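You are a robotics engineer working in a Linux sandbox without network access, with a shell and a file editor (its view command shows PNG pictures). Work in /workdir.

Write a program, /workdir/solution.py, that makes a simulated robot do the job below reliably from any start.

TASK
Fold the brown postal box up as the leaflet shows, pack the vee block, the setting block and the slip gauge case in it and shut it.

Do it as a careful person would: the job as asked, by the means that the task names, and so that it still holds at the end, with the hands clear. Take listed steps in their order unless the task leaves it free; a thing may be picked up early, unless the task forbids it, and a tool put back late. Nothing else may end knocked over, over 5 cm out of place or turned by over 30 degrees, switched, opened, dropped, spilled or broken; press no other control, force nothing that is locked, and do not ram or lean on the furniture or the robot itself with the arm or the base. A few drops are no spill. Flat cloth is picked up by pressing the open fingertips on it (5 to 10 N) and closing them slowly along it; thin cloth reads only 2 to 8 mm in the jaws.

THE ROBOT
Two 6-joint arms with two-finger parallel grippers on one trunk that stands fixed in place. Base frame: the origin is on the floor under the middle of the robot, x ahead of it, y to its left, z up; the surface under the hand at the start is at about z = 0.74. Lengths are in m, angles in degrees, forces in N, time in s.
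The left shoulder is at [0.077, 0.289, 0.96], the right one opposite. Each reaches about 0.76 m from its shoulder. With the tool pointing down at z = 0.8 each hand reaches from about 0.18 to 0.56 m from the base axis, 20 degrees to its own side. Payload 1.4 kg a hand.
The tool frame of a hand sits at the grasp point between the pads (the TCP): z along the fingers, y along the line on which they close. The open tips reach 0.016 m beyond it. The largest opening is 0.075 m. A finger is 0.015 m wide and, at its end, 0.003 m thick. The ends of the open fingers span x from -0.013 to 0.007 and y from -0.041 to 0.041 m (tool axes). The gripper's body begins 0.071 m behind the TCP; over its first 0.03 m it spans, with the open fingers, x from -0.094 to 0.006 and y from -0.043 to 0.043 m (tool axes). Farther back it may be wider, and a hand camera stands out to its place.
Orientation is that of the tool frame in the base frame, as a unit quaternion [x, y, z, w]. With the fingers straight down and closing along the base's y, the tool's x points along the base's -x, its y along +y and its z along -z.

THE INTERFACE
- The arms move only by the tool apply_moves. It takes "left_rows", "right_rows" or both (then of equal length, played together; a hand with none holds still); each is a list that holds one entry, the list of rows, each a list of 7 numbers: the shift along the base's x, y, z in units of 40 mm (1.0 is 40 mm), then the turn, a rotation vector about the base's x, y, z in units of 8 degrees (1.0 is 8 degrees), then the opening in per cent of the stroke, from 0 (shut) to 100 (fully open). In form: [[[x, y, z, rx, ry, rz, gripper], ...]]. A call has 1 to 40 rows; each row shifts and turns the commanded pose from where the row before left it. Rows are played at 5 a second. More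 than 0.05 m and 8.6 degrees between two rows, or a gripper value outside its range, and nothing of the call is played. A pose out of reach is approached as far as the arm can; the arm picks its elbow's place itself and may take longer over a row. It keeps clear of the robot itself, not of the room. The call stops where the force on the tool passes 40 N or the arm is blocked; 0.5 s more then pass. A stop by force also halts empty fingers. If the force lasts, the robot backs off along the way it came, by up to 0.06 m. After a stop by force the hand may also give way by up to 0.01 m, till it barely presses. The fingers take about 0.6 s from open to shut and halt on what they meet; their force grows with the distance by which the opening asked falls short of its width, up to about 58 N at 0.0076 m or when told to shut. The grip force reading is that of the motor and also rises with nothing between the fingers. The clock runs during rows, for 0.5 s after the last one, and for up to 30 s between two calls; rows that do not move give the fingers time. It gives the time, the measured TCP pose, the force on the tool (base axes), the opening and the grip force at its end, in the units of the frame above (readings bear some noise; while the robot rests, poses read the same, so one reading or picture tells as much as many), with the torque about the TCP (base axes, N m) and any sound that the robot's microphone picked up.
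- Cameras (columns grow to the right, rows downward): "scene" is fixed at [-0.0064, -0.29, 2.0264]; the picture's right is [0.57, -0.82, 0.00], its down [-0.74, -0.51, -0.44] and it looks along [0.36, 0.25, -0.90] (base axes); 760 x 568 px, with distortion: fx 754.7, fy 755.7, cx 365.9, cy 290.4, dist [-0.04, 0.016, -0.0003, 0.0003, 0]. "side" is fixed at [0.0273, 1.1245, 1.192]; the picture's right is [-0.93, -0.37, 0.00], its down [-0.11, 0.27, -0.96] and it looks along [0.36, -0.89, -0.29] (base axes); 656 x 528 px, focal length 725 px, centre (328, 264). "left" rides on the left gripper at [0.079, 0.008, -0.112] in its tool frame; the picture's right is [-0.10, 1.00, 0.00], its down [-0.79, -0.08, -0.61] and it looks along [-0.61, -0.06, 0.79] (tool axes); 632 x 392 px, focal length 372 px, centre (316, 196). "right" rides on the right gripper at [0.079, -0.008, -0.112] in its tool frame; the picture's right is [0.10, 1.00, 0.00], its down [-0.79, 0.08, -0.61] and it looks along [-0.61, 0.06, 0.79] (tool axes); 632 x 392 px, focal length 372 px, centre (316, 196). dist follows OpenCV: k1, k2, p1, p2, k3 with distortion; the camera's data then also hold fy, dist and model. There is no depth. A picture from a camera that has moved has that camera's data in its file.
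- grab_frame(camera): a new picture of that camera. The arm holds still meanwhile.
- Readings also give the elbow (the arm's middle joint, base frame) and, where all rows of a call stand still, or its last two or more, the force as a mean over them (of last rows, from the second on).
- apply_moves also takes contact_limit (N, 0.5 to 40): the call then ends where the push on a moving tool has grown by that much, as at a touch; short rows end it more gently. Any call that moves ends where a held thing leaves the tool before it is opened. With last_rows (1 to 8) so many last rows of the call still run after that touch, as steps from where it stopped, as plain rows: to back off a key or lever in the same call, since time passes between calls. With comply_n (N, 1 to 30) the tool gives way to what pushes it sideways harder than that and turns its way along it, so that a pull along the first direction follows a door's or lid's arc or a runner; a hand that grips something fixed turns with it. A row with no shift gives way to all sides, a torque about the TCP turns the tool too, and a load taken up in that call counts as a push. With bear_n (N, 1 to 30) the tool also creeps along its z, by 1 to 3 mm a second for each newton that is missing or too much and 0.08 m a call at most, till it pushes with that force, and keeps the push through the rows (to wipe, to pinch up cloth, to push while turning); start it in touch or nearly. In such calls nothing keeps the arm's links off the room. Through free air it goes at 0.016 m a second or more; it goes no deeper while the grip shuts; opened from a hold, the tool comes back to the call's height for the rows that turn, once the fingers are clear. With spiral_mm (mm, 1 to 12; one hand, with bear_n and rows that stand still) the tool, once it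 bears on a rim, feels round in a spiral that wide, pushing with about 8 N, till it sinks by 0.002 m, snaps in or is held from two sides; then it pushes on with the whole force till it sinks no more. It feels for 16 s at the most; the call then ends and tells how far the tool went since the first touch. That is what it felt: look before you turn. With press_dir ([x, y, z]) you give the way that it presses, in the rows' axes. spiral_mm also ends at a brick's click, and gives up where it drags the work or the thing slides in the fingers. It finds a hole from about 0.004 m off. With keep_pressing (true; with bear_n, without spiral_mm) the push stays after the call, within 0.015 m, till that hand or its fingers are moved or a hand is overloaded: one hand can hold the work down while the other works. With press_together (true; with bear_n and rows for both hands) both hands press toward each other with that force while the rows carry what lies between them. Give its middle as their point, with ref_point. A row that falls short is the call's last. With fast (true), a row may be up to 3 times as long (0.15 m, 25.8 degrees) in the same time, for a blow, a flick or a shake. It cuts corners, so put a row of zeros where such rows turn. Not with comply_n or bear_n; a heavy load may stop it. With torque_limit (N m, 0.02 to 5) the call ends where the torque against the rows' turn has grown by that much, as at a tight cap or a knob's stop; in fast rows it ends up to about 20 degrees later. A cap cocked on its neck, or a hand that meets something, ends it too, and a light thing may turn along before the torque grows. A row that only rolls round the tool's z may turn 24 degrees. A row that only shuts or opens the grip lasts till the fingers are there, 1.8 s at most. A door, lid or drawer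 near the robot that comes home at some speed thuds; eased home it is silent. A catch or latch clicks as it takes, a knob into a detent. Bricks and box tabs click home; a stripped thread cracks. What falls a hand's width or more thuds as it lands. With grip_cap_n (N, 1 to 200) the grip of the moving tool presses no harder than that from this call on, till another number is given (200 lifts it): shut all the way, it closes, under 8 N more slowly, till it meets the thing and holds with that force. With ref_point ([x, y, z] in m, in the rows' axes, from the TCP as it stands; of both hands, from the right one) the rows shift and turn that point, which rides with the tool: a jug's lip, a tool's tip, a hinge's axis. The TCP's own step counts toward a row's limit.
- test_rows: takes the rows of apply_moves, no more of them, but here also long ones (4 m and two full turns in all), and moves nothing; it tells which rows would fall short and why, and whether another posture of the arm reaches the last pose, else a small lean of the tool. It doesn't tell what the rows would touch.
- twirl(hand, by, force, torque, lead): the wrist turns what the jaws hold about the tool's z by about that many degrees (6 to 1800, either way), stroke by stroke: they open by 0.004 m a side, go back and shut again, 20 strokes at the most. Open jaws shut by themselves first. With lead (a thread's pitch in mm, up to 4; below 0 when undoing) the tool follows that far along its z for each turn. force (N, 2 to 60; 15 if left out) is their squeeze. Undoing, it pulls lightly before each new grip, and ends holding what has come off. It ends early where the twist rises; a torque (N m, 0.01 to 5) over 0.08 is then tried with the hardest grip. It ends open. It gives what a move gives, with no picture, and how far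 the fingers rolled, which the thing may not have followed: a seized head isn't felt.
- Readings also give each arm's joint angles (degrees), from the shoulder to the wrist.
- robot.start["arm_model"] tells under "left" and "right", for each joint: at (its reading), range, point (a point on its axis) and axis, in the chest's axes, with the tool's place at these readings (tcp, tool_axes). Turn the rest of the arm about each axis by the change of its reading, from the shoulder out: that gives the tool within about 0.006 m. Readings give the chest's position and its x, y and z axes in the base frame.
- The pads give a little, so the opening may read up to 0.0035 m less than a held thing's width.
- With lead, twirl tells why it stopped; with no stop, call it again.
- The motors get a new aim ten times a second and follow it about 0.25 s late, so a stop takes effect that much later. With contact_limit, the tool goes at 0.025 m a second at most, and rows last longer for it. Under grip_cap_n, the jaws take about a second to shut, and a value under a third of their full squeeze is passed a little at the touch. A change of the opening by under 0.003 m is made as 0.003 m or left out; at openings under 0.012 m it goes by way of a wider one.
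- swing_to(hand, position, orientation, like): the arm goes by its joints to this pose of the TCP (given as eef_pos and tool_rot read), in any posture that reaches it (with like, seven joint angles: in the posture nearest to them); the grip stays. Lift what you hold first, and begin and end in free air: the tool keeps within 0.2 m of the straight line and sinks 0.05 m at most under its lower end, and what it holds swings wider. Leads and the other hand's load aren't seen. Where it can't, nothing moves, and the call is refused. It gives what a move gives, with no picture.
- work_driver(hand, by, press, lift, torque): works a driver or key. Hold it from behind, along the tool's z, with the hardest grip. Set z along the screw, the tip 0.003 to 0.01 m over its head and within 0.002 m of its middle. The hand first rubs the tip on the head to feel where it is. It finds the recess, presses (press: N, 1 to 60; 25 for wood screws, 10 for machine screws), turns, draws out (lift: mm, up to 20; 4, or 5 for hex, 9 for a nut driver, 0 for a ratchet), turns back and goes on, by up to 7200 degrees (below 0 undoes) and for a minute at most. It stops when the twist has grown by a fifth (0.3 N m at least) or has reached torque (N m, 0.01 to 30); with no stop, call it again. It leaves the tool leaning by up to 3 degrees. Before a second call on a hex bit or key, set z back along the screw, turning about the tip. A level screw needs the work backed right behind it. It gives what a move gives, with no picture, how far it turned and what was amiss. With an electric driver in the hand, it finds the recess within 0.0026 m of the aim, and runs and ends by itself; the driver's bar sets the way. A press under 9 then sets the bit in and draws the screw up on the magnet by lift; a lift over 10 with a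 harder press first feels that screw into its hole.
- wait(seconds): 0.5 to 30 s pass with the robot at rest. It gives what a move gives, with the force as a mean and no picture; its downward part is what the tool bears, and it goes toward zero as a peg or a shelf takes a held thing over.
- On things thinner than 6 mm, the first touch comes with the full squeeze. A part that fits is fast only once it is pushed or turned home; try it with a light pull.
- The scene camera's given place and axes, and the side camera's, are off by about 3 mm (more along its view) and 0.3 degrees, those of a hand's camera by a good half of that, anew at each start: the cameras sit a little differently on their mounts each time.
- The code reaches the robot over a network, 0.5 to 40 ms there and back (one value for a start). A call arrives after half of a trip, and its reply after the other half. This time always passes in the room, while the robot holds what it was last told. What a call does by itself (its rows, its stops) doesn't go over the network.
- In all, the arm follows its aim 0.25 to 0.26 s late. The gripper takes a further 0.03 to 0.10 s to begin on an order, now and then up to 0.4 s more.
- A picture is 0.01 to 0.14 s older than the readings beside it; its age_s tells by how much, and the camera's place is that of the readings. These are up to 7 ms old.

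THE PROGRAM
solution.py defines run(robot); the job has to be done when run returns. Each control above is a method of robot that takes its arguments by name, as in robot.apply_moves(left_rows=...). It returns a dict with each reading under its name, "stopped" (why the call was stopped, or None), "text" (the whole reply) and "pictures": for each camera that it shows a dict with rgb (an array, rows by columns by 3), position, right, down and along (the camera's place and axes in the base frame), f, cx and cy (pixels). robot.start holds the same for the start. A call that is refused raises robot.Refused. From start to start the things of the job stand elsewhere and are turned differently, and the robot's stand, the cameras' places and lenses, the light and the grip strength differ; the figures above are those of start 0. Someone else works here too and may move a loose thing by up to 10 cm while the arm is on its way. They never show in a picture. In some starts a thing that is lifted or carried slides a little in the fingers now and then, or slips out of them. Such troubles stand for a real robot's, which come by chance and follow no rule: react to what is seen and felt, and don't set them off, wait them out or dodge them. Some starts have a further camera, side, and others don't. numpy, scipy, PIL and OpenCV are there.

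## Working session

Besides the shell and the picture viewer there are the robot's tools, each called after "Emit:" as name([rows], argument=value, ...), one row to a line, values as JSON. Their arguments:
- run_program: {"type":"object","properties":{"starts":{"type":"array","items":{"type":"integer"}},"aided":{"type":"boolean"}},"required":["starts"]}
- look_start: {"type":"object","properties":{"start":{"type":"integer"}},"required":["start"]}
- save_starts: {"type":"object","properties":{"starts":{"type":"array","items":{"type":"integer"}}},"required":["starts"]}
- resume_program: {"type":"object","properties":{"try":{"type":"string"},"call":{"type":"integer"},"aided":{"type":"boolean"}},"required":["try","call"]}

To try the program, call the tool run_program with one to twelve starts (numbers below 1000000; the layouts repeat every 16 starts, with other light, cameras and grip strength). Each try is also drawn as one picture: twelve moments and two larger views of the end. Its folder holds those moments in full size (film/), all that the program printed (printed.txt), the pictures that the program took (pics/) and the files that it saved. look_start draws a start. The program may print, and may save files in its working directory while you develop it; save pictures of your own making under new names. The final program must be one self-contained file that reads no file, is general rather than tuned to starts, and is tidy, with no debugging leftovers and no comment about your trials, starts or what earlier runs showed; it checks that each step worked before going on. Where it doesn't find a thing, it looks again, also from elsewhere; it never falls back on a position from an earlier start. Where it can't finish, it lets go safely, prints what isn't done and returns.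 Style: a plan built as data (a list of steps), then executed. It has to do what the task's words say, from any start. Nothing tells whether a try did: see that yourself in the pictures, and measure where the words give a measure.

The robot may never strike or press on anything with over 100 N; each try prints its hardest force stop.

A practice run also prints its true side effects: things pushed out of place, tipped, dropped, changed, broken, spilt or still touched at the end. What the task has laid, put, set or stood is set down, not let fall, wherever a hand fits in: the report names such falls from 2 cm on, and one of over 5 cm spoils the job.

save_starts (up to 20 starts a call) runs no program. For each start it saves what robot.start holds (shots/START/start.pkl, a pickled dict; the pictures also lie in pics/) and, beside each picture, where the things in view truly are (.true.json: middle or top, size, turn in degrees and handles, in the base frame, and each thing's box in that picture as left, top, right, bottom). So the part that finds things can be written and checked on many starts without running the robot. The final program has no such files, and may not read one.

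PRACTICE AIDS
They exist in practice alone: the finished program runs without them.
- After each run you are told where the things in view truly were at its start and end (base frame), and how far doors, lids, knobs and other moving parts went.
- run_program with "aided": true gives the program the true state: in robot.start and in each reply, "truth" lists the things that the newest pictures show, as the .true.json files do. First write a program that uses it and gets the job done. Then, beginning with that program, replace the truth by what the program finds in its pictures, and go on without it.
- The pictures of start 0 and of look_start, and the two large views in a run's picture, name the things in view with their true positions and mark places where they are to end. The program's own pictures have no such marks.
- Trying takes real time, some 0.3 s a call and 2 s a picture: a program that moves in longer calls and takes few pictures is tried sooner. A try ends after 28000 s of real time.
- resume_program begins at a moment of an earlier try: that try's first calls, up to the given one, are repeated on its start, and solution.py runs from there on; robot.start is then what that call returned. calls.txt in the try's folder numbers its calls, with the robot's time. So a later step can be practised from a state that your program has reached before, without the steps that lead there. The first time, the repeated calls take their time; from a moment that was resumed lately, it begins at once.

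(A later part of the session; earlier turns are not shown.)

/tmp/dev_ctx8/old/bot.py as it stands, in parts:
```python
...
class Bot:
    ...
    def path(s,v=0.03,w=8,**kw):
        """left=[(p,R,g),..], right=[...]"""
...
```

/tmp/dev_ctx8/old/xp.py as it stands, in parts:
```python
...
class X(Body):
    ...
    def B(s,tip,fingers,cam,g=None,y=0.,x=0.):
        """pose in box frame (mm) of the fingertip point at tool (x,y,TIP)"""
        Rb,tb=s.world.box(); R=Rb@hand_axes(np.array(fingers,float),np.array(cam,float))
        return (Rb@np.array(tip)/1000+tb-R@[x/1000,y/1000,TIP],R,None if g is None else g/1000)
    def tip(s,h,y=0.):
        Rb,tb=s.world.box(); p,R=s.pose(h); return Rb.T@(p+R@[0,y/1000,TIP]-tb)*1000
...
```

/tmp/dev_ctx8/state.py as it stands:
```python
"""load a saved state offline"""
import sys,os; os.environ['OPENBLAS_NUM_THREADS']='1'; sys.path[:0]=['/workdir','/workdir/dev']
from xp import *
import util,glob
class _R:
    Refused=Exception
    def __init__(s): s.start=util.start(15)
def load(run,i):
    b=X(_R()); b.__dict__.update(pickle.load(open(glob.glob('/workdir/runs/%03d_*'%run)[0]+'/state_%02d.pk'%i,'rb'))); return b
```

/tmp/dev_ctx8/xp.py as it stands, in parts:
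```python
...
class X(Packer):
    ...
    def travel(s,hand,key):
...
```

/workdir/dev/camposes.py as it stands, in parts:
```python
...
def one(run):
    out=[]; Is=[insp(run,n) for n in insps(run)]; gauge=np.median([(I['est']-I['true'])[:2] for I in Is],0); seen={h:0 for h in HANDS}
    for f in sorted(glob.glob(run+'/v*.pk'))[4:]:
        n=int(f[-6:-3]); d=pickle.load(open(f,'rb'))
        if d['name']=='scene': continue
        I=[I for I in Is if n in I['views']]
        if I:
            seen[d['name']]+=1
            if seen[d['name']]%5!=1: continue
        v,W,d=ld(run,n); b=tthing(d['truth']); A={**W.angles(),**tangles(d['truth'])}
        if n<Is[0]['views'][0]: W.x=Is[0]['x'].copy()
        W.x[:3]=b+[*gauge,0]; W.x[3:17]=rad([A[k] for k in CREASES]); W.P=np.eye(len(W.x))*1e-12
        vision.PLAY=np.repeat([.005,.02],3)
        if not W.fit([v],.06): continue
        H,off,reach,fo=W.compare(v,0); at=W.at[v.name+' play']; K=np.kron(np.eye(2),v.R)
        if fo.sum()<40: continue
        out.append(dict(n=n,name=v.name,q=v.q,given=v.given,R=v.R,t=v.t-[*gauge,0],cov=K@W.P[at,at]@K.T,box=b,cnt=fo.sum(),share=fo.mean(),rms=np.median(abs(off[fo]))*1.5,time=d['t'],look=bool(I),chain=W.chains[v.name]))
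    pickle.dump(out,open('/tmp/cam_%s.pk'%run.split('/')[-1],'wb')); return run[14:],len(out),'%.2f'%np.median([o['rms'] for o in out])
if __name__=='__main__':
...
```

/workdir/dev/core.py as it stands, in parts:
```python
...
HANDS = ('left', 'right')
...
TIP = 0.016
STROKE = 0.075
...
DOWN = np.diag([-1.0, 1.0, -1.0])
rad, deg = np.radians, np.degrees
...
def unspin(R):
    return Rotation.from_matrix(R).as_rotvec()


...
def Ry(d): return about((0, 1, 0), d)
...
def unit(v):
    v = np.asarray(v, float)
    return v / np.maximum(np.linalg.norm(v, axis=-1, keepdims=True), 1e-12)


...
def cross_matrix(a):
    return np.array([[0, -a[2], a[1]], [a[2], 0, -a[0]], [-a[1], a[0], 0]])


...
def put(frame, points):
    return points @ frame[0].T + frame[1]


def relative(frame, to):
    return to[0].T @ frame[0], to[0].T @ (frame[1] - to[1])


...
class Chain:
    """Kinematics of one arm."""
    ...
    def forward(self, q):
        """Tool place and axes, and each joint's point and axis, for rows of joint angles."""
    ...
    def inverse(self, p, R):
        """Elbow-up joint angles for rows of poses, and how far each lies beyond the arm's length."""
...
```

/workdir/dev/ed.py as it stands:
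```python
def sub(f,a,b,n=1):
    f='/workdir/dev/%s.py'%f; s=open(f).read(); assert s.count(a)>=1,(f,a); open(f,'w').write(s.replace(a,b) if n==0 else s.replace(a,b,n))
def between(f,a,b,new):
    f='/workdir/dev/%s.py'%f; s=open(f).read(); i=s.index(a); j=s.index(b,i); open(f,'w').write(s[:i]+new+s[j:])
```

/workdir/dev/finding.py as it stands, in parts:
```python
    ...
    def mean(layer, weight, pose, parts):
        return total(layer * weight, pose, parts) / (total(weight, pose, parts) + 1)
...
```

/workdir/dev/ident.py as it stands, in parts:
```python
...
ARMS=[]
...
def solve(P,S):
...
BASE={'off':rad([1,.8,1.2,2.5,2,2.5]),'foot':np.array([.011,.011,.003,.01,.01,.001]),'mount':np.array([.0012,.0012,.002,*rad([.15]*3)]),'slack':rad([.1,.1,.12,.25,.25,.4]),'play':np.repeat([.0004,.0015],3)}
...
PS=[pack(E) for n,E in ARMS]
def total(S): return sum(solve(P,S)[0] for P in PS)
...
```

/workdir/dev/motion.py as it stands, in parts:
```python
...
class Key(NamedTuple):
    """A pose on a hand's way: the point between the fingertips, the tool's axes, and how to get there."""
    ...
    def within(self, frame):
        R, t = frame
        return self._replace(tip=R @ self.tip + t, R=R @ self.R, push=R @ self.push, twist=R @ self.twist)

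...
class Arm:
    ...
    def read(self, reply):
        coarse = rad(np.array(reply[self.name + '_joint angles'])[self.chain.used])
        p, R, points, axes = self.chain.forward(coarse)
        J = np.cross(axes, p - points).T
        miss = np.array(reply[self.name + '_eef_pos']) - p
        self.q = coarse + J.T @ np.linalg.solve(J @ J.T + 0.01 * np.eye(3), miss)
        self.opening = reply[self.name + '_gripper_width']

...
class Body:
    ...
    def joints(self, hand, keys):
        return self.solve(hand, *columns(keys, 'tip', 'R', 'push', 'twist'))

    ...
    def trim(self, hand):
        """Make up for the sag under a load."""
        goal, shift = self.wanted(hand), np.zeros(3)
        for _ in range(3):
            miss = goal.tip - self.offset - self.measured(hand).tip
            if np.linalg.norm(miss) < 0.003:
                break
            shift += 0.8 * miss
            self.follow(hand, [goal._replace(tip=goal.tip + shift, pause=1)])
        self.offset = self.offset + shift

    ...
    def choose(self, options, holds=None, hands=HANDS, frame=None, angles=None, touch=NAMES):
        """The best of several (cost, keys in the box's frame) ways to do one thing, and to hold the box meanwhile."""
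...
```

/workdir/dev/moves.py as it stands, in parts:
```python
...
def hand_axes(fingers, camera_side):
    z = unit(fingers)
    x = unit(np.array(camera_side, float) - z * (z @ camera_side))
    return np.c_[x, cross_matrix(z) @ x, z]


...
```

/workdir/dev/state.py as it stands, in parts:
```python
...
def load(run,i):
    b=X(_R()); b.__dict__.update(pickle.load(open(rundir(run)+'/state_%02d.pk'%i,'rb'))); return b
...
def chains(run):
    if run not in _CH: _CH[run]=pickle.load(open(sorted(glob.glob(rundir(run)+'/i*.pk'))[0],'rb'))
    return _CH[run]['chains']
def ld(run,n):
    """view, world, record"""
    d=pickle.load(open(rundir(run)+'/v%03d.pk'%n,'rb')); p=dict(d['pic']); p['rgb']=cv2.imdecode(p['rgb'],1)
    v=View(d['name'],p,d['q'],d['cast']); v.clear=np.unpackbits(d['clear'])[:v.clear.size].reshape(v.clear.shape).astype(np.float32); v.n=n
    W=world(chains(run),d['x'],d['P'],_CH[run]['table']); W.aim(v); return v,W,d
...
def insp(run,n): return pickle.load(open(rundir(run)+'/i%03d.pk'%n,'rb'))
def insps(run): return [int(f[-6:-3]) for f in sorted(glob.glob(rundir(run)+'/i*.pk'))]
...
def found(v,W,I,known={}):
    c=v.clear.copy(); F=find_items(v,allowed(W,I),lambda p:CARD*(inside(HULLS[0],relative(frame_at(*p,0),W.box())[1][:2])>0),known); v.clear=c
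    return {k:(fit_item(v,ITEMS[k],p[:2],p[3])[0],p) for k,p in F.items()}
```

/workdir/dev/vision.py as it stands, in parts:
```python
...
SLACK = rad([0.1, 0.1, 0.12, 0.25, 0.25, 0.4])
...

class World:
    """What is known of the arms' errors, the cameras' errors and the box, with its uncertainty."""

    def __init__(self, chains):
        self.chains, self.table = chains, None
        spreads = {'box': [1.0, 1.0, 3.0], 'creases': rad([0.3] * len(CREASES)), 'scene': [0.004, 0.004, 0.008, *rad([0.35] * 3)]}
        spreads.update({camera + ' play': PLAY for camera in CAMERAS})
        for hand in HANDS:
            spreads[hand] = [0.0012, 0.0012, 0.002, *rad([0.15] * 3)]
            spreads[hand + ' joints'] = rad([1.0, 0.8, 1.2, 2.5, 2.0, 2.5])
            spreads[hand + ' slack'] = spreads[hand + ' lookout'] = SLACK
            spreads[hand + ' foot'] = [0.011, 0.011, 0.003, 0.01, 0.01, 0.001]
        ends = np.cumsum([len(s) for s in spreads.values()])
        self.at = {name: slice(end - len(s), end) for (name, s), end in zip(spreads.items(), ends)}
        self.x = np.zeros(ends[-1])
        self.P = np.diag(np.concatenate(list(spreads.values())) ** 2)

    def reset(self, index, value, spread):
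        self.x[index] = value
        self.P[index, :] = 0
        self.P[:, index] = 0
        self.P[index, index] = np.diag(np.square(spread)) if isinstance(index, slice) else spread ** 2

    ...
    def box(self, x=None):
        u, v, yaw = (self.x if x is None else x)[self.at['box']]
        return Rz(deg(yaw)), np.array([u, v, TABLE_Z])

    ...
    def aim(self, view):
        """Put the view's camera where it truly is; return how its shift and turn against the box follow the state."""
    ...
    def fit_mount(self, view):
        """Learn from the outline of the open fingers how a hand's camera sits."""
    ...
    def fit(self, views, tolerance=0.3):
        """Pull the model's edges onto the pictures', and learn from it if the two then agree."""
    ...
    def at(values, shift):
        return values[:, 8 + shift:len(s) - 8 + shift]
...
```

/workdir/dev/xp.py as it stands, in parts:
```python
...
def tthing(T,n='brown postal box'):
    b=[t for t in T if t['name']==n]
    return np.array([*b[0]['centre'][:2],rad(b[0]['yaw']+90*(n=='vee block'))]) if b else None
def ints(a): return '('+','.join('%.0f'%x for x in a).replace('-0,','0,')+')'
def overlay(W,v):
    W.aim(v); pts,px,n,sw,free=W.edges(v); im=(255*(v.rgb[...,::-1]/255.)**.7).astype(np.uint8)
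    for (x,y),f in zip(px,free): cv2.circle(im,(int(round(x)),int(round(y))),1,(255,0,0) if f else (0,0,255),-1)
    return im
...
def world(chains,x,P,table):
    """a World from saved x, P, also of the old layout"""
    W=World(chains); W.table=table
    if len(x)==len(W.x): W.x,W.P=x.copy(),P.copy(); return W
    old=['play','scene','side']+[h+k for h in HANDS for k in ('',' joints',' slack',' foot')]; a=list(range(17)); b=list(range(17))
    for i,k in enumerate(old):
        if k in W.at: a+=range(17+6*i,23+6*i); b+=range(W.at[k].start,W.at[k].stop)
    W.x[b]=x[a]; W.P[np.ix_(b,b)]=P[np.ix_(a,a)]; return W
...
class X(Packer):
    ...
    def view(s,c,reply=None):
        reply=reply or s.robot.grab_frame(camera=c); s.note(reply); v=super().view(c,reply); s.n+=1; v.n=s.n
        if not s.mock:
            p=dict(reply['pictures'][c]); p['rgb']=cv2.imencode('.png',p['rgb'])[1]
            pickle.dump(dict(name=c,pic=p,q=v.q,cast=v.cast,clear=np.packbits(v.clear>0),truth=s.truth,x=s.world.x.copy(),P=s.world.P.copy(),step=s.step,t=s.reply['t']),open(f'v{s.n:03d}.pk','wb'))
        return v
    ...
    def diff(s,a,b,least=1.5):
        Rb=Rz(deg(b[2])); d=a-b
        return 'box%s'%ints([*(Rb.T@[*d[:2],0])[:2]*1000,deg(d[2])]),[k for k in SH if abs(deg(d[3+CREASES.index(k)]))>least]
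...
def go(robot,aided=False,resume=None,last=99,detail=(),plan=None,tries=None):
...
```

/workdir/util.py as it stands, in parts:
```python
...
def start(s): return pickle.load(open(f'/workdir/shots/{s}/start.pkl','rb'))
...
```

```bash
cd /workdir && cat > /tmp/a.py <<'E'
import sys; sys.path[:0]=['/workdir/dev']
from ident import *
import ident
def with_nominal(pts,rigid):
    out=[]
    for (n,E),P in zip(ARMS,PS):
        ch=E[0]['chain']; s=1 if E[0]['name']=='left' else -1; A=[];B=[]
        for p in pts:
            p=np.array(p)*[1,s,1]; q=ch.inverse(p[None],DOWN[None])[0][0]; p,R,P_,ax=ch.forward(q)
            B.append(np.cross(ax,p-P_).T); A.append(np.c_[np.eye(3),-cross_matrix(p-P_[1])*rigid])
        T=-np.linalg.lstsq(np.vstack(A),np.vstack(B),rcond=None)[0]
        F=dict(P[0]); F['off']=F['off']+F['foot']@T
        c=np.mean(pts,0)*[1,s,1]; K=np.eye(6); K[:3,3:]=cross_matrix(c-P_[1]); F['foot']=F['foot']@K
        out.append((F,*P[1:]))
    return out
S={**BASE,'slack':BASE['slack']*.3,'off':rad([.6,.6,.6,2.5,1.6,2.5])}
tot=lambda Q,S: sum(solve(P,S)[0] for P in Q)
b=tot(PS,S); print(b-total(BASE))
S2={**S,'foot':np.array([.003,.003,.003,.01,.01,.01])}
for x in (.25,.32,.4,.48):
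    print(x,['%.0f'%(tot(with_nominal([(x,y,.82)],0),S2)-b) for y in (0,.1,.2,.3,.4)],['%.0f'%(tot(with_nominal([(x+a,y+c,.85+e) for a in(-.06,.06) for c in (-.1,.1) for e in (-.05,.05)],1),S2)-b) for y in (.1,.2,.3)])
E
python3 /tmp/a.py; cat > /tmp/b.py <<'E'
import sys; sys.path[:0]=['/workdir/dev']
from state import *
run=(134,26); ims=[]
for n in (8,9,10,13,99,107):
    v,W,d=ld(run,n); 
    if n<11: W.x=ld(run,n+1)[2]['x']
    ims.append(overlay(W,v))
cv2.imwrite('/workdir/v/a.png',cv2.resize(np.vstack([np.hstack(ims[:3]),np.hstack(ims[3:])]),None,fx=.75,fy=.75,interpolation=cv2.INTER_AREA))
E
python3 /tmp/b.py
```

```text
-365.9114253816424
0.25 ['185', '87', '-21', '-94', '-79'] ['66', '-51', '-113']
0.32 ['132', '40', '-47', '-97', '-91'] ['14', '-78', '-123']
0.4 ['74', '-2', '-65', '-99', '-96'] ['-29', '-94', '-126']
0.48 ['27', '-30', '-74', '-97', '-95'] ['-53', '-100', '-125']
```

View /workdir/v/a.png

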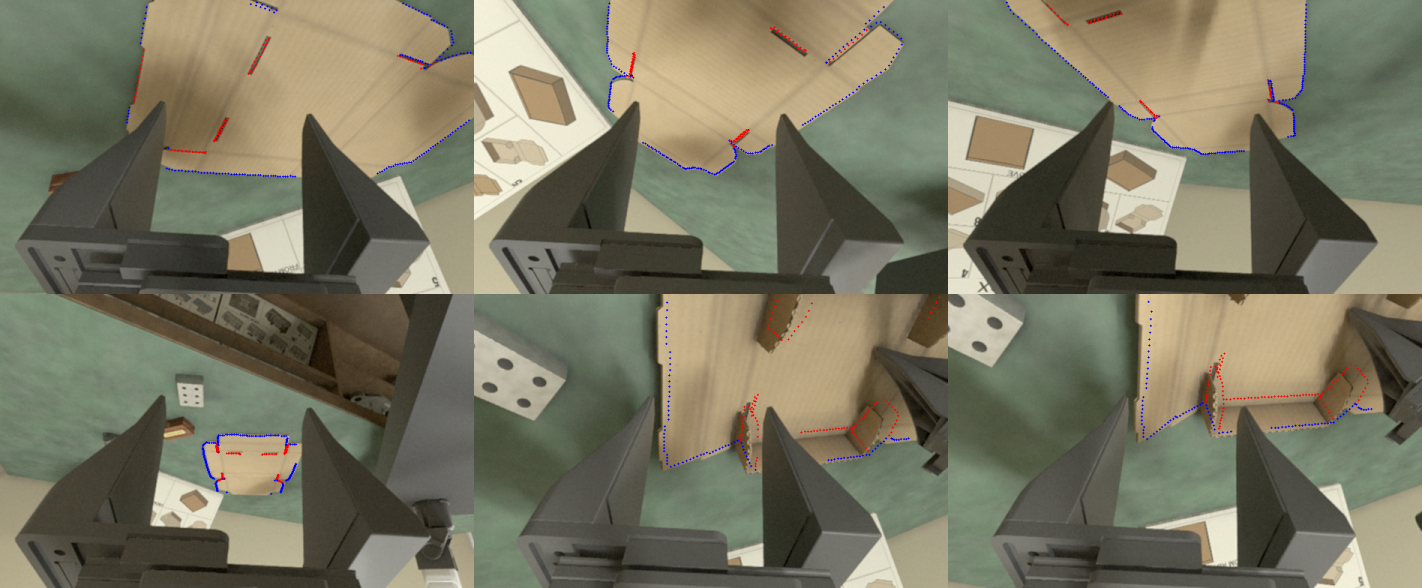

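```bash
cd /workdir && cat > /tmp/a.py <<'E'
import sys; sys.path[:0]=['/workdir/dev']
from ident import *
import ident
def with_nominal(c,sp,yaw=1):
    out=[]
    for (n,E),P in zip(ARMS,PS):
        ch=E[0]['chain']; s=1 if E[0]['name']=='left' else -1
        p=(np.array(c)+np.array(list(product((-1,1),repeat=3)))*sp)*[1,s,1]; q=ch.inverse(p,np.tile(DOWN,(8,1,1)))[0]; p,R,P_,ax=ch.forward(q)
        B=np.vstack([np.cross(a,x-y).T for a,x,y in zip(ax,p,P_)]); A=np.vstack([np.c_[np.eye(3),-cross_matrix(x-ch.points[1])*[1,1,yaw]] for x in p])
        T=-np.linalg.lstsq(A,B,rcond=None)[0]
        F=dict(P[0]); F['foot']=np.vstack([np.block([[np.eye(3),-cross_matrix(d['t']-ch.points[1])],[np.zeros((3,3)),np.eye(3)]]) for d in E]); F['off']=F['off']+F['foot']@T
        K=np.eye(6); K[:3,3:]=cross_matrix(p.mean(0)-ch.points[1]); F['foot']=F['foot']@K
        out.append((F,*P[1:]))
    return out
S={**BASE,'slack':BASE['slack']*.3,'off':rad([.6,.6,.6,2.5,1.6,2.5])}
tot=lambda Q,S: sum(solve(P,S)[0] for P in Q)
b=tot(PS,S)
S['foot']=np.array([.003,.003,.003,.01,.01,.01]); S['sag']=rad([.01,.02,.04,.2,.2,.2]); S['lash']=rad([.1]*6); S['len']=np.full(6,.001); S['gain']=np.full(6,.003); S['tiltA']=rad([.1]*6); S['tiltB']=rad([.1]*6)
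g=np.array([.4,.3,.85,.06,.1,.05]); best=tot(with_nominal(g[:3],g[3:]),S)
for it in range(4):
    for i in range(6):
        for d in (-.03,.03):
            h=g+d*np.eye(6)[i]; t=tot(with_nominal(h[:3],h[3:]),S)
            if t<best: best,g=t,h
    Q=with_nominal(g[:3],g[3:])
    for k in S:
        for i in range(6):
            for f in ((.4,2) if it<2 else (.7,1.4)):
                T={**S,k:S[k]*np.where(np.arange(6)==i,f,1)}; t=tot(Q,T)
                if t<best-.3*(f>1): best,S=t,T; break
    print(it,'%.0f'%(best-b),g.round(2).tolist())
for k in S: print(k,(S[k]*1000).round(1))
for (n,E),P in zip(ARMS,Q):
    if n=='134_start26r': nll,z,r=solve(P,S); print({k:ints(v*1000) for k,v in z.items()},ints(abs(r).max(0)*1000))
Z=[solve(P,S)[1] for P in Q]; print({k:(np.mean([z[k] for z in Z],0)*1000).round(1).tolist() for k in Z[0]})
E
time python3 /tmp/a.py
```

```text
0 -369 [0.4, 0.33, 0.88, 0.09, 0.07, 0.08]
1 -408 [0.37, 0.33, 0.91, 0.06, 0.07, 0.05]
2 -421 [0.37, 0.33, 0.91, 0.06, 0.07, 0.05]
3 -423 [0.37, 0.33, 0.94, 0.06, 0.07, 0.05]
off [ 2.1 14.7  4.2 43.6 27.9 43.6]
foot [0.2 0.8 0.2 1.6 2.8 4. ]
mount [1.2 0.8 2.  1.  0.4 0.2]
slack [1.  0.3 0.  0.7 0.5 1.6]
play [0.3 0.2 0.3 0.6 0.1 0.1]
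sag [ 0.2  0.   0.7  9.8 14.   3.5]
lash [1.7 0.1 0.1 1.  0.1 1.7]
len [1.1 0.1 0.1 0.1 0.7 0.1]
gain [0.2 0.2 2.1 0.8 2.4 0.8]
tiltA [0.1 4.9 0.7 0.7 0.7 1.7]
tiltB [ 3.5  1.7  2.4  0.1 13.7  1.7]
{'off': '(0,11,-1,159,-43,-17)', 'foot': '(0,-1,0,0,3,9)', 'mount': '(2,0,-1,0,0,-0)', 'sag': '(0,0,2,13,1,-0)', 'lash': '(0,0,0,0,0,-0)', 'len': '(0,0,0,0,1,-0)', 'gain': '(0,0,-6,0,0,-0)', 'tiltA': '(0,-12,0,0,0,0)', 'tiltB': '(-2,0,-3,0,5,-0)'} (8,3,5,3,31,11)
{'off': [0.0, 13.1, 0.8, 12.1, -15.0, 4.5], 'foot': [0.0, -0.2, -0.0, -0.3, -0.8, 1.7], 'mount': [0.2, 0.0, -0.5, -0.0, 0.0, 0.0], 'sag': [0.0, 0.0, 0.3, 7.7, 9.6, 0.0], 'lash': [0.0, 0.0, 0.0, 0.3, -0.0, 0.1], 'len': [-0.4, -0.0, -0.0, 0.0, -0.1, -0.0], 'gain': [0.0, 0.0, -1.0, 0.0, -0.5, 0.1], 'tiltA': [0.0, 0.5, 0.0, 0.0, 0.1, 0.5], 'tiltB': [-0.5, 0.3, -0.8, -0.0, -1.4, 0.3]}
real	0m7.501s
user	0m7.431s
sys	0m0.060s
```

```bash
cd /workdir && python3 - <<'E'
import sys; sys.path[:0]=['dev']
from ed import *
sub('vision',"""            spreads[hand + ' joints'] = rad([1.0, 0.8, 1.2, 2.5, 2.0, 2.5])
            spreads[hand + ' slack'] = spreads[hand + ' lookout'] = SLACK
            spreads[hand + ' foot'] = [0.011, 0.011, 0.003, 0.01, 0.01, 0.001]
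""","""            spreads[hand + ' joints'] = rad([0.3, 0.8, 0.4, 3.5, 2.5, 3.0])
            spreads[hand + ' slack'] = spreads[hand + ' lookout'] = SLACK
            spreads[hand + ' foot'] = [0.002, 0.002, 0.002, 0.005, 0.005, 0.005]
""")
sub('vision',"""        self.x = np.zeros(ends[-1])
        self.P = np.diag(np.concatenate(list(spreads.values())) ** 2)
""","""        self.x, tie = np.zeros(ends[-1]), np.eye(ends[-1])
        for hand in HANDS:
            tie[self.at[hand + ' foot'], self.at[hand + ' joints']] = foot_by_joints(chains[hand])
        self.P = tie @ np.diag(np.concatenate(list(spreads.values())) ** 2) @ tie.T
""")
sub('vision',"""class World:
""","""def foot_by_joints(chain):
    \"\"\"How an arm's foot stands off for errors of its joints, as the tool's place reads about right in front of it.\"\"\"
    places = chain.foot + [0.31, 0, 0.92] + 0.06 * np.array(list(product((-1, 1), repeat=3)))
    points, axes = chain.forward(chain.inverse(places, np.tile(DOWN, (8, 1, 1)))[0])[2:]
    by_foot = np.vstack([np.c_[np.eye(3), cross_matrix(place - chain.points[1])] for place in places]) * np.repeat([-1, 1], 3)
    return np.linalg.lstsq(by_foot, np.vstack(np.cross(axes, places[:, None] - points).transpose(0, 2, 1)), rcond=None)[0]


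class World:
""")
E
cat > dev/evcal.py <<'E'
"""replay the survey and the later fits with the present World; report sight corrections"""
import sys; sys.path[:0]=['/workdir/dev']
from state import *
import vision
from multiprocessing import Pool
def survey(run,err=None):
    I=insp(run,insps(run)[0]); V=[ld(run,n)[0] for n in range(1,I['views'][0])]; W=World(I['chains']); W.table=I['table']
    for v in V[2:4]: W.fit_mount(v)
    if err is not None:
        for h in HANDS: W.x[W.at[h+' joints']]=e=I['x'][W.at[h+' joints']]*[0,0,0,1,1,1]-rad([0,0,0,*err]); W.x[W.at[h+' foot']]=foot_by_joints(W.chains[h])@e
    W.reset(W.at['box'],I['true'][:3]+[.003,.003,.02],[.008,.008,rad(3)]); W.fit(V[1:2]); ok=[W.fit([v]) for v in V[4:]]
    return W,V,ok
def tiperr(W,run):
    out={h:[] for h in HANDS}; I=insp(run,insps(run)[0]); g=np.r_[W.x[:2]-I['true'][:2],0]
    for d in pickle.load(open('/tmp/cam_%s.pk'%run.split('/')[-1],'rb')):
        if d['look'] or d['n']<12: continue
        h=d['name']; W.x[W.at[h+' slack']]=W.x[W.at[h+' play']]=0; v=type('V',(),dict(given=d['given'],q=d['q'],name=h))(); W.aim(v)
        out[h].append(np.linalg.norm(v.t-g+.2*v.R[:,2]-d['t']-.2*d['R'][:,2])*1000)
    return [np.mean(o) for o in out.values()]
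def one(run):
    I=insp(run,insps(run)[0]); W,V,ok=survey(run); old=tiperr(world(I['chains'],I['x'],I['P'],I['table']),run); bad=[]
    if len(sys.argv)>1:
      for e in ((11,0,0),(-11,0,0),(0,8,0),(0,-8,0),(0,0,11),(7,6,-7)):
        W2=survey(run,e)[0]; d=max(abs(deg(W2.x-W.x)[W.at[h+' joints']]).max() for h in HANDS)
        if d>1: bad.append((e,round(d)))
    return run[14:],ints(old),ints(tiperr(W,run)),ints((W.x[:2]-I['true'][:2])*1000),sum(ok),*bad
if __name__=='__main__':
    for r in Pool(2).map(one,['/workdir/runs/'+f[9:-3] for f in sorted(glob.glob('/tmp/cam_*.pk'))],1): print(*r)
E
time python3 dev/evcal.py 1
```

```text
110_start10 (3,14) (4,8) (6,4) 6 ((11, 0, 0), 13)
110_start11 (4,3) (3,3) (0,1) 6
110_start15 (4,4) (2,3) (1,1) 6
110_start2 (3,4) (3,3) (1,1) 6
110_start8 (3,4) (4,3) (2,0) 6
110_start9 (4,3) (2,3) (1,1) 6
129_start0 (4,5) (4,2) (3,-1) 6
129_start12 (3,3) (3,2) (1,0) 6
129_start13 (4,4) (4,3) (1,-0) 6
129_start14 (3,4) (2,3) (1,-0) 6
129_start3 (3,3) (3,3) (1,-1) 6
129_start7 (4,7) (4,3) (2,1) 6 ((11, 0, 0), 1)
134_start18 (3,5) (3,3) (1,1) 6
134_start20 (4,5) (4,4) (2,-0) 6 ((11, 0, 0), 2)
134_start21 (3,4) (3,3) (2,-2) 6
134_start22 (3,5) (3,3) (2,2) 6
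134_start26 (5,10) (5,9) (4,2) 6
134_start28 (3,2) (3,2) (1,1) 6
real	1m3.354s
user	2m2.441s
sys	0m1.032s
```

```bash
cd /workdir && python3 - <<'E'
s=open('dev/camposes.py').read()
s=s.replace("gauge=np.median([(I['est']-I['true'])[:2] for I in Is],0)","from evcal import survey; X0=survey(run)[0].x; gauge=X0[:2]-Is[0]['true'][:2]; keep=vision.PLAY")
s=s.replace("        if n<Is[0]['views'][0]: W.x=Is[0]['x'].copy()\n","        W.x=X0.copy(); W.x[W.at[v.name+' slack']]=0\n").replace("    pickle.dump(out","    vision.PLAY=keep; pickle.dump(out").replace("[.005,.02]","[.006,.02]")
open('dev/camposes.py','w').write(s)
E
python3 dev/camposes.py 134_start26 110_start10; cat > /tmp/b.py <<'E'
import sys; sys.path[:0]=['/workdir/dev']
from evcal import *
for r in ('110_start10','134_start26'):
    run='/workdir/runs/'+r; W,V,ok=survey(run); print(ints(tiperr(W,run)),*[k+ints(W.x[W.at[k]]*(573 if 'joints' in k else 1000)) for k in W.at if k.startswith(('right','scene'))])
    I=insp(run,insps(run)[0]); g=np.r_[W.x[:2]-I['true'][:2],0]
    for d in pickle.load(open('/tmp/cam_%s.pk'%r,'rb')):
        h=d['name']
        if h!='right': continue
        W.x[W.at[h+' slack']]=W.x[W.at[h+' play']]=0; v=type('V',(),dict(given=d['given'],q=d['q'],name=h))(); W.aim(v)
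        print(d['n'],ints(deg(d['q'])),d['cnt'],'%.2f %.2f'%(d['share'],d['rms']),ints((d['t']-v.t+g)*1000),ints(unspin(d['R']@v.R.T)*1000),'tip',ints((d['t']+.2*d['R'][:,2]-v.t+g-.2*v.R[:,2])*1000))
E
python3 /tmp/b.py
```

```text
[('134_start26', 43, '0.57'), ('110_start10', 21, '0.44')]
(4,9) scene(5,0,-5,3,0,-8) scene play(0,0,0,0,0,-1) right play(0,0,0,0,0,0) right(0,0,-2,5,3,5) right joints(0,0,0,100,-18,-21) right slack(0,0,0,0,0,0) right lookout(0,0,0,0,0,0) right foot(37,-3,-10,-4,7,-5)
8 (56,53,55,43,95,59) 228 0.92 0.31 (-3,2,1) (-9,5,-3) tip (-3,0,-0)
9 (61,49,60,32,100,-34) 277 0.91 0.41 (7,-3,-6) (2,13,2) tip (5,-3,-6)
41 (43,33,101,30,93,97) 99 0.79 0.32 (4,-3,-1) (-1,-16,17) tip (8,-2,1)
45 (43,24,108,24,93,97) 131 0.93 0.55 (3,-2,-1) (-2,-18,17) tip (7,-1,2)
49 (43,24,109,24,93,98) 120 0.83 0.31 (4,4,9) (-17,5,1) tip (3,2,10)
53 (47,24,107,26,100,99) 117 0.83 0.36 (2,6,7) (-21,0,1) tip (3,3,9)
57 (43,30,99,33,93,97) 126 0.88 0.52 (6,6,7) (-28,9,-5) tip (4,2,8)
61 (40,30,101,32,86,96) 130 0.94 0.56 (3,-2,-1) (-3,-19,12) tip (7,-2,1)
65 (43,30,99,35,93,97) 141 0.89 0.49 (7,7,8) (-26,16,-9) tip (4,2,9)
69 (40,24,109,22,87,96) 134 0.95 0.49 (5,-3,0) (3,-12,11) tip (7,-1,1)
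(5,9) scene(7,4,-1,0,-2,-9) scene play(0,0,0,0,0,-1) right play(0,0,0,0,0,0) right(1,1,-1,3,1,1) right joints(0,4,2,95,-30,-25) right slack(0,0,0,0,0,0) right lookout(0,0,0,0,0,0) right foot(37,-4,-8,-7,-3,-13)
8 (56,51,60,40,95,59) 228 0.89 0.27 (-4,2,-0) (-11,-3,-5) tip (-3,0,-0)
9 (62,49,58,33,100,-34) 268 0.91 0.27 (1,-2,-2) (-5,12,-11) tip (2,-3,-3)
41 (43,33,100,29,93,97) 96 0.74 0.31 (0,0,-1) (-7,-22,0) tip (3,-1,2)
45 (36,23,131,-13,82,91) 131 0.80 0.32 (5,2,3) (-6,6,-18) tip (4,-1,2)
78 (33,40,89,43,77,84) 91 0.81 0.32 (-2,1,5) (-9,24,-3) tip (-7,-1,4)
95 (63,59,49,61,92,-42) 173 0.91 0.72 (-6,-1,2) (-4,-4,-7) tip (-4,-2,1)
99 (37,48,69,42,79,23) 202 0.92 0.88 (-10,4,7) (-14,27,-13) tip (-13,0,3)
103 (37,48,68,42,79,22) 207 0.95 0.88 (-11,4,7) (-17,24,-15) tip (-13,0,3)
107 (37,47,67,40,81,22) 210 0.88 0.86 (-10,5,10) (-23,36,-18) tip (-13,0,3)
111 (32,42,84,27,80,21) 170 0.79 0.86 (-7,-1,10) (-13,25,0) tip (-10,-3,6)
197 (31,46,76,18,96,98) 53 0.59 0.37 (-8,1,-4) (-3,14,-6) tip (-10,-1,-6)
```

```bash
cd /workdir && python3 - <<'E'
s=open('dev/camposes.py').read()
s=s.replace("        if not W.fit([v],.06): continue\n","""        for _ in range(3):
            W.fit([v],.3); W.x[W.at[v.name]]+=W.x[W.at[v.name+' play']]; vision.PLAY=vision.PLAY*.8
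        if not W.fit([v],.06): continue
""")
open('dev/camposes.py','w').write(s)
E
python3 dev/camposes.py 134_start26 110_start10; python3 /tmp/b.py; cat > /tmp/a.py <<'E'
import sys; sys.path[:0]=['/workdir/dev']
from ident import *
Q=[P for (n,E),P in zip(ARMS,PS) if n in('134_start26r','110_start10r')]
S={**BASE,'slack':BASE['slack']*.3,'off':rad([.5,.8,.5,8,3,3]),'foot':np.array([.03,.011,.01,.01,.01,.01])}
tot=lambda S: sum(solve(P,S)[0] for P in Q); b=tot(S)
for P in Q: z=solve(P,S); print({k:ints(v*1000) for k,v in z[1].items()},ints(z[2].std(0)*1000))
for ks,s in ((['sag'],.1),(['lash'],.03),(['sin','cos'],.1),(['gain'],.1),(['sin2','cos2'],.05),(['time'],.05),(['len'],.02),(['tiltA','tiltB'],.05)):
    print(ks,['%.0f'%(tot({**S,**{k:s*np.eye(6)[i] for k in ks}})-b) for i in range(6)])
E
python3 /tmp/a.py
```

```text
[('134_start26', 43, '0.57'), ('110_start10', 21, '0.43')]
(4,9) scene(5,0,-5,3,0,-8) scene play(0,0,0,0,0,-1) right play(0,0,0,0,0,0) right(0,0,-2,5,3,5) right joints(0,0,0,100,-18,-21) right slack(0,0,0,0,0,0) right lookout(0,0,0,0,0,0) right foot(37,-3,-10,-4,7,-5)
8 (56,53,55,43,95,59) 228 0.92 0.31 (-3,2,1) (-9,5,-4) tip (-4,0,-0)
9 (61,49,60,32,100,-34) 280 0.92 0.41 (8,-5,-6) (5,18,1) tip (6,-4,-6)
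41 (43,33,101,30,93,97) 99 0.79 0.34 (4,-3,-1) (-1,-17,18) tip (8,-2,1)
45 (43,24,108,24,93,97) 130 0.92 0.58 (3,-2,-1) (-3,-20,18) tip (7,-1,1)
49 (43,24,109,24,93,98) 119 0.84 0.27 (5,6,11) (-22,14,-3) tip (3,2,11)
53 (47,24,107,26,100,99) 117 0.85 0.36 (3,7,8) (-27,4,-2) tip (2,3,10)
57 (43,30,99,33,93,97) 125 0.87 0.44 (7,9,9) (-34,18,-9) tip (4,3,11)
61 (40,30,101,32,86,96) 130 0.94 0.53 (2,-3,-1) (2,-24,15) tip (7,-2,1)
65 (43,30,99,35,93,97) 143 0.89 0.51 (8,10,10) (-37,20,-10) tip (4,3,11)
69 (40,24,109,22,87,96) 134 0.95 0.44 (5,-4,0) (7,-12,11) tip (7,-1,1)
(5,10) scene(7,4,-1,0,-2,-9) scene play(0,0,0,0,0,-1) right play(0,0,0,0,0,0) right(1,1,-1,3,1,1) right joints(0,4,2,95,-30,-25) right slack(0,0,0,0,0,0) right lookout(0,0,0,0,0,0) right foot(37,-4,-8,-7,-3,-13)
8 (56,51,60,40,95,59) 228 0.89 0.27 (-4,2,-0) (-11,-3,-5) tip (-3,0,-0)
9 (62,49,58,33,100,-34) 268 0.91 0.28 (1,-2,-2) (-5,12,-11) tip (2,-3,-3)
41 (43,33,100,29,93,97) 96 0.74 0.23 (-1,1,-2) (-12,-26,1) tip (3,-1,2)
45 (36,23,131,-13,82,91) 132 0.81 0.31 (5,1,3) (-4,9,-18) tip (4,-1,2)
78 (33,40,89,43,77,84) 93 0.82 0.29 (-1,4,6) (-22,31,-8) tip (-7,0,5)
95 (63,59,49,61,92,-42) 172 0.91 0.66 (-8,0,0) (-4,-13,-9) tip (-5,0,-1)
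99 (37,48,69,42,79,23) 207 0.94 0.84 (-9,5,12) (-25,40,-18) tip (-13,0,5)
103 (37,48,68,42,79,22) 209 0.96 0.76 (-9,6,12) (-26,43,-17) tip (-13,0,5)
107 (37,47,67,40,81,22) 211 0.89 0.77 (-8,6,14) (-31,50,-19) tip (-12,0,5)
111 (32,42,84,27,80,21) 168 0.78 0.81 (-7,-1,11) (-15,26,0) tip (-10,-3,6)
197 (31,46,76,18,96,98) 53 0.59 0.36 (-8,1,-4) (-5,12,-6) tip (-10,-1,-5)
{'off': '(4,11,-4,157,-41,-26)', 'foot': '(39,-14,-2,-21,0,5)', 'mount': '(1,-1,-4,1,3,1)'} (3,5,5,15,16,11)
{'off': '(-6,22,2,170,-44,-34)', 'foot': '(29,-4,-3,-1,-6,-7)', 'mount': '(1,0,-1,0,0,-1)'} (4,2,6,9,22,6)
['sag'] ['0', '1', '-1', '3', '-0', '0']
['lash'] ['0', '-1', '1', '1', '2', '0']
['sin', 'cos'] ['6', '2', '0', '2', '2', '6']
['gain'] ['3', '0', '-1', '3', '0', '4']
['sin2', 'cos2'] ['4', '1', '-1', '2', '1', '6']
['time'] ['-1', '2', '-5', '-9', '-2', '2']
['len'] ['1', '2', '-2', '0', '3', '4']
['tiltA', 'tiltB'] ['2', '1', '1', '0', '0', '5']
```

```bash
cd /workdir && cat > /tmp/b.py <<'E'
import sys; sys.path[:0]=['/workdir/dev']
from evcal import *
run='/workdir/runs/134_start26'; W0,V,ok=survey(run); I=insp(run,201); ims=[]
for n in (70,71,173,197,199,200,220):
    v,W,d=ld(run,n); W.x[17:]=W0.x[17:]; W.aim(v); F=found(v,W,I)
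    print(n,v.name,v.q is not None and ints(deg(v.q)),{k:ints((p[:2]-tthing(d['truth'],k)[:2])*1000) for k,(f,p) in F.items()})
for r,ns in (('134_start26',(41,78,99,107)),('110_start10',(45,49,61,65))):
  W0=survey('/workdir/runs/'+r)[0]
  for n in ns:
    v,W,d=ld('/workdir/runs/'+r,n); print(n,[(t['centre'],t['yaw'],t['tilt']) for t in d['truth'] if t['name']=='brown postal box'],d['step'])
    W.x[17:]=W0.x[17:]; W.x[:3]=tthing(d['truth'])+[.004,.003,0]
    if n in (45,49,99,107): ims.append(overlay(W,v))
cv2.imwrite('/workdir/v/a.png',np.vstack([np.hstack(ims[:2]),np.hstack(ims[2:])]))
E
python3 /tmp/b.py
```

```text
70 scene False {'slip gauge case': '(5,2)', 'setting block': '(6,2)', 'vee block': '(7,2)'}
71 right (39,54,50,49,103,34) {'slip gauge case': '(17,-1)'}
173 right (21,59,86,-33,66,-103) {'vee block': '(16,2)'}
197 right (31,46,76,18,96,98) {'vee block': '(12,1)'}
199 scene False {'slip gauge case': '(6,2)', 'vee block': '(6,1)', 'setting block': '(6,2)'}
200 right (32,61,36,59,106,48) {'slip gauge case': '(27,4)', 'vee block': '(27,-1)'}
220 right (33,62,29,66,106,49) {'slip gauge case': '(30,4)', 'vee block': '(30,-1)'}
41 [([0.396, 0.143, 0.742], -54.0, 0)] lift the front ear+
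78 [([0.416, 0.163, 0.741], 40.0, 0)] turn the front ear- in
99 [([0.414, 0.149, 0.741], 16.0, 0)] raise the front
107 [([0.416, 0.148, 0.741], 16.0, 0)] raise the front
45 [([0.389, 0.135, 0.742], -53.0, 0)] lift the front ear+
49 [([0.389, 0.135, 0.742], -53.0, 0)] lift the front ear+
61 [([0.389, 0.135, 0.742], -53.0, 0)] lift the front ear+
65 [([0.389, 0.135, 0.741], -53.0, 0)] lift the front ear+
```

View /workdir/v/a.png

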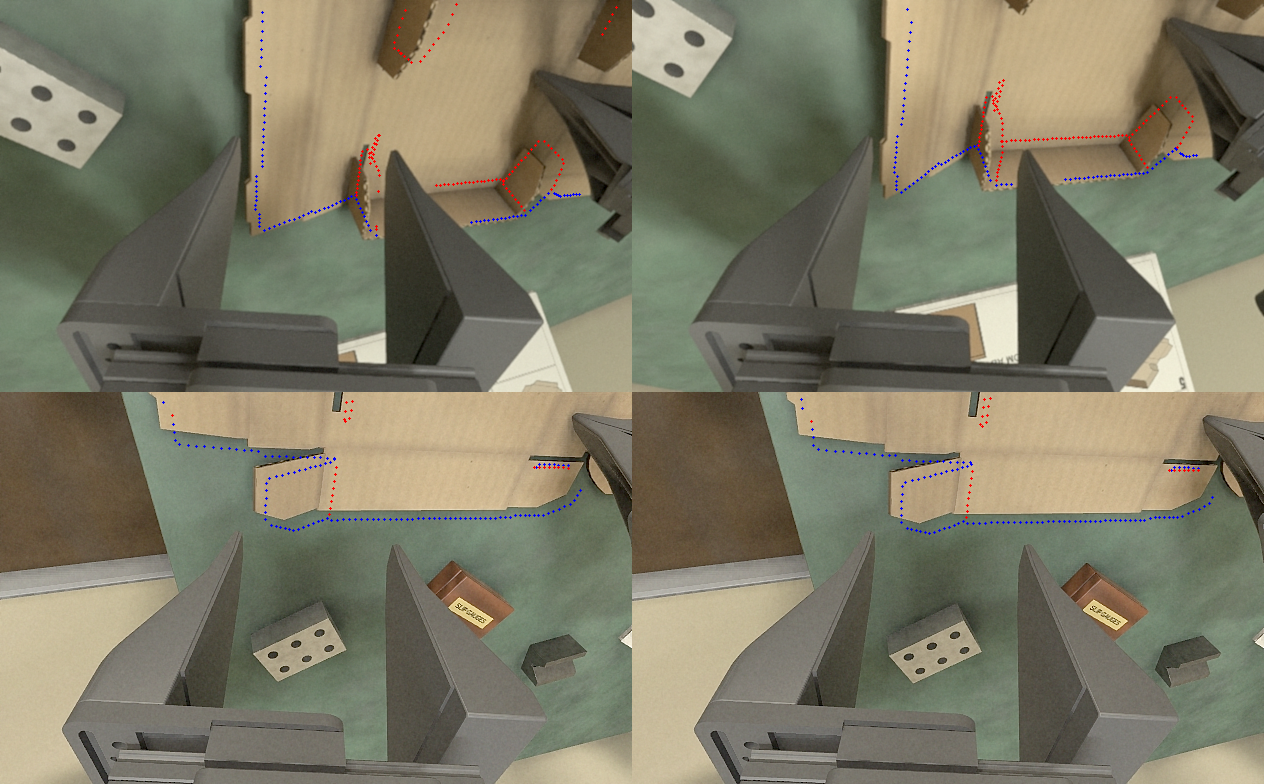

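```bash
cd /workdir && cat > /tmp/b.py <<'E'
import sys; sys.path[:0]=['/workdir/dev']
from evcal import *
run='/workdir/runs/134_start26'
for n in (4,8,9,41,99,173,200,220):
    v,W,d=ld(run,n); p,R=W.chains['right'].forward(v.q)[:2]; print(n,(R.T@(v.given[1]-p)*1000),deg(unspin(R.T@v.given[0])))
for s in (26,10,15):
    S=util.start(s); m=S['arm_model']['right']; print(s,np.array(m['point']).round(4).tolist()[:3],m['at'],np.array(m['axis']).round(3).tolist()[:2])
    for h in HANDS: c=Chain(S['arm_model'][h],np.array(S['chest position'])); print(np.linalg.norm(np.diff(np.vstack([c.points,c.p0]),axis=0),axis=1)*1000)
E
python3 /tmp/b.py
```

```text
4 [  78.2   -8.2 -113. ] [-30.6 -27.8  81.1]
8 [  77.7   -8.5 -113.1] [-30.6 -27.8  81.1]
9 [  77.9   -8.2 -113.1] [-30.6 -27.8  81. ]
41 [  78.    -8.1 -113. ] [-30.7 -27.7  81.2]
99 [  78.    -8.2 -113.2] [-30.7 -27.8  81.1]
173 [  78.    -8.1 -113.3] [-30.5 -27.7  81.1]
200 [  77.9   -8.3 -113.2] [-30.7 -27.7  81.1]
220 [  78.1   -8.2 -113. ] [-30.7 -27.8  81.1]
26 [[0.06, -0.3, -0.0409], [0.0743, -0.286, 0.0], [0.0743, -0.286, 0.0]] [44.22, 16.85, 0.0, 91.77, 71.28, 89.27, 43.38] [[0.0, 0.0, 1.0], [-0.697, 0.717, 0.0]]
[ 45.5 264.  252.2  83.9  53.  138.1]
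[ 45.5 264.  252.3  83.8  53.  138.1]
10 [[0.06, -0.3, -0.0409], [0.0782, -0.3083, 0.0], [0.0782, -0.3083, 0.0]] [-24.53, 24.39, 0.0, 80.41, 74.4, 90.14, -23.9] [[0.0, 0.0, 1.0], [0.415, 0.91, 0.0]]
[ 45.5 264.  252.2  83.9  53.  138.3]
[ 45.5 264.  252.2  83.9  53.  138.2]
15 [[0.06, -0.3, -0.0409], [0.079, -0.2939, 0.0], [0.079, -0.2939, 0.0]] [17.69, 15.81, 0.0, 93.4, 71.05, 89.74, 17.29] [[0.0, 0.0, 1.0], [-0.304, 0.953, 0.0]]
[ 45.5 264.  252.2  83.8  52.9 138.1]
[ 45.5 264.  252.3  83.9  52.9 138.3]
```

```bash
cd /workdir && cat > solution.py <<'E'
import sys; sys.path[:0]=['/workdir/dev','/workdir']
from xp import *
def run(robot):
    b=go(robot,last=0); rng=np.random.default_rng(1); here=relative((np.eye(3), np.zeros(3)), b.world.box()); c=put(b.world.box(),np.array([0,.06,0])); Q=[];K=[]
    for _ in range(6000):
        t=np.array([rng.uniform(.2,.75),rng.uniform(-.45,.2),rng.uniform(.88,1.2)]); z=unit(c-t)
        if math.dist(c,t)>.5 or math.dist(c,t)<.3 or z[2]>-.5: continue
        R=hand_axes(z,rng.normal(size=3))@Ry(28); k=Key(t-R@np.array([.079,0,-.112-TIP]),R,STROKE)
        q,m=b.joints('right',[k])
        if m[0]>3 and k.tip[2]>.79: Q.append(q[0]);K.append(k)
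    Q=np.array(Q)*[2,2,1,1,1,.3]; d=np.full(len(Q),9.); n=0
    while n<30 and d.max()>0:
        i=d.argmax(); d[i]=0
        if b.choose([(0,[K[i].within(here)])],hands=['right']).room<8: continue
        try: b.travel('right',K[i])
        except Trouble: continue
        b.view('right'); n+=1; d=np.minimum(d,np.linalg.norm(Q-Q[i],axis=1))
E
```

```text
(no output)
```

Emit:
run_program(starts=[26], aided=true)

```text
start 26: the program ran to its end; ended at 125 s after 88 calls; force stops 0; side effects: none; picture: runs/141_start26/film.png
truly, at the start (base frame, m): brown postal box middle [0.454, 0.24, 0.741], turned -18.0 degrees; vee block middle [0.722, 0.026, 0.752], turned 140.0 degrees; brown postal box inside top [0.455, 0.242, 0.743], turned -18.0 degrees; setting block middle [0.466, -0.09, 0.75], turned 66.0 degrees; slip gauge case middle [0.558, 0.012, 0.751], turned 5.0 degrees; brown postal box left front ear middle [0.33, 0.184, 0.741], turned to 0.0 degrees (shut 90.0, open 0.0); brown postal box left side middle [0.358, 0.271, 0.741], turned to 0.0 degrees (shut 90.0, open 0.0); brown postal box front wall middle [0.426, 0.154, 0.741], turned to -0.0 degrees (shut 90.0, open 0.0); brown postal box wall top middle [0.419, 0.132, 0.741], turned to 0.0 degrees (shut 90.0, open 0.0); brown postal box inner wall middle [0.412, 0.112, 0.741], turned to 0.0 degrees (shut 90.0, open 0.0); brown postal box left back ear middle [0.387, 0.357, 0.741], turned to 0.0 degrees (shut 90.0, open 0.0); brown postal box back wall middle [0.482, 0.326, 0.741], turned to -0.0 degrees (shut 90.0, open 0.0); brown postal box right front ear middle [0.521, 0.122, 0.741], turned to 0.0 degrees (shut 90.0, open 0.0); brown postal box right side middle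 [0.55, 0.209, 0.741], turned to 0.0 degrees (shut 90.0, open 0.0); brown postal box left lid wing middle [0.423, 0.438, 0.741], turned to 0.0 degrees (shut 90.0, open 0.0); brown postal box right back ear middle [0.577, 0.295, 0.741], turned to 0.0 degrees (shut 90.0, open 0.0)
truly, at the end (base frame, m): brown postal box middle [0.454, 0.24, 0.741], turned -18.0 degrees; vee block middle [0.722, 0.026, 0.752], turned 140.0 degrees; brown postal box inside top [0.455, 0.242, 0.743], turned -18.0 degrees; setting block middle [0.466, -0.09, 0.75], turned 66.0 degrees; slip gauge case middle [0.558, 0.012, 0.751], turned 5.0 degrees; brown postal box inner wall middle [0.412, 0.112, 0.741], turned to 0.0 degrees (shut 90.0, open 0.0); brown postal box wall top middle [0.419, 0.132, 0.741], turned to 0.0 degrees (shut 90.0, open 0.0); brown postal box left front ear middle [0.33, 0.184, 0.741], turned to 0.0 degrees (shut 90.0, open 0.0); brown postal box front wall middle [0.426, 0.154, 0.741], turned to -0.0 degrees (shut 90.0, open 0.0); brown postal box left side middle [0.358, 0.271, 0.741], turned to 0.0 degrees (shut 90.0, open 0.0); brown postal box right front ear middle [0.521, 0.122, 0.741], turned to 0.0 degrees (shut 90.0, open 0.0); brown postal box left back ear middle [0.387, 0.357, 0.741], turned to 0.0 degrees (shut 90.0, open 0.0); brown postal box right side middle [0.55, 0.209, 0.741], turned to 0.0 degrees (shut 90.0, open 0.0); brown postal box left lid wing middle [0.423, 0.438, 0.741], turned to 0.0 degrees (shut 90.0, open 0.0); brown postal box back wall middle [0.482, 0.326, 0.741], turned to -0.0 degrees (shut 90.0, open 0.0); brown postal box lid middle [0.509, 0.408, 0.741], turned to 0.0 degrees (shut 90.0, open 0.0)
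truly, parts that move: brown postal box left front ear turns from 90 (shut) to 0 (open) degrees: 0 at the start, 0 to 0 on the way, 0 at the end; brown postal box left side turns from 90 (shut) to 0 (open) degrees: 0 at the start, 0 to 0 on the way, 0 at the end; brown postal box front wall turns from 90 (shut) to 0 (open) degrees: -0 at the start, -0 to -0 on the way, -0 at the end; brown postal box wall top turns from 90 (shut) to 0 (open) degrees: 0 at the start, 0 to 0 on the way, 0 at the end; brown postal box inner wall turns from 90 (shut) to 0 (open) degrees: 0 at the start, 0 to 0 on the way, 0 at the end; brown postal box left back ear turns from 90 (shut) to 0 (open) degrees: 0 at the start, 0 to 0 on the way, 0 at the end; brown postal box back wall turns from 90 (shut) to 0 (open) degrees: -0 at the start, -0 to -0 on the way, -0 at the end; brown postal box right front ear turns from 90 (shut) to 0 (open) degrees: 0 at the start, 0 to 0 on the way, 0 at the end
left: []
```

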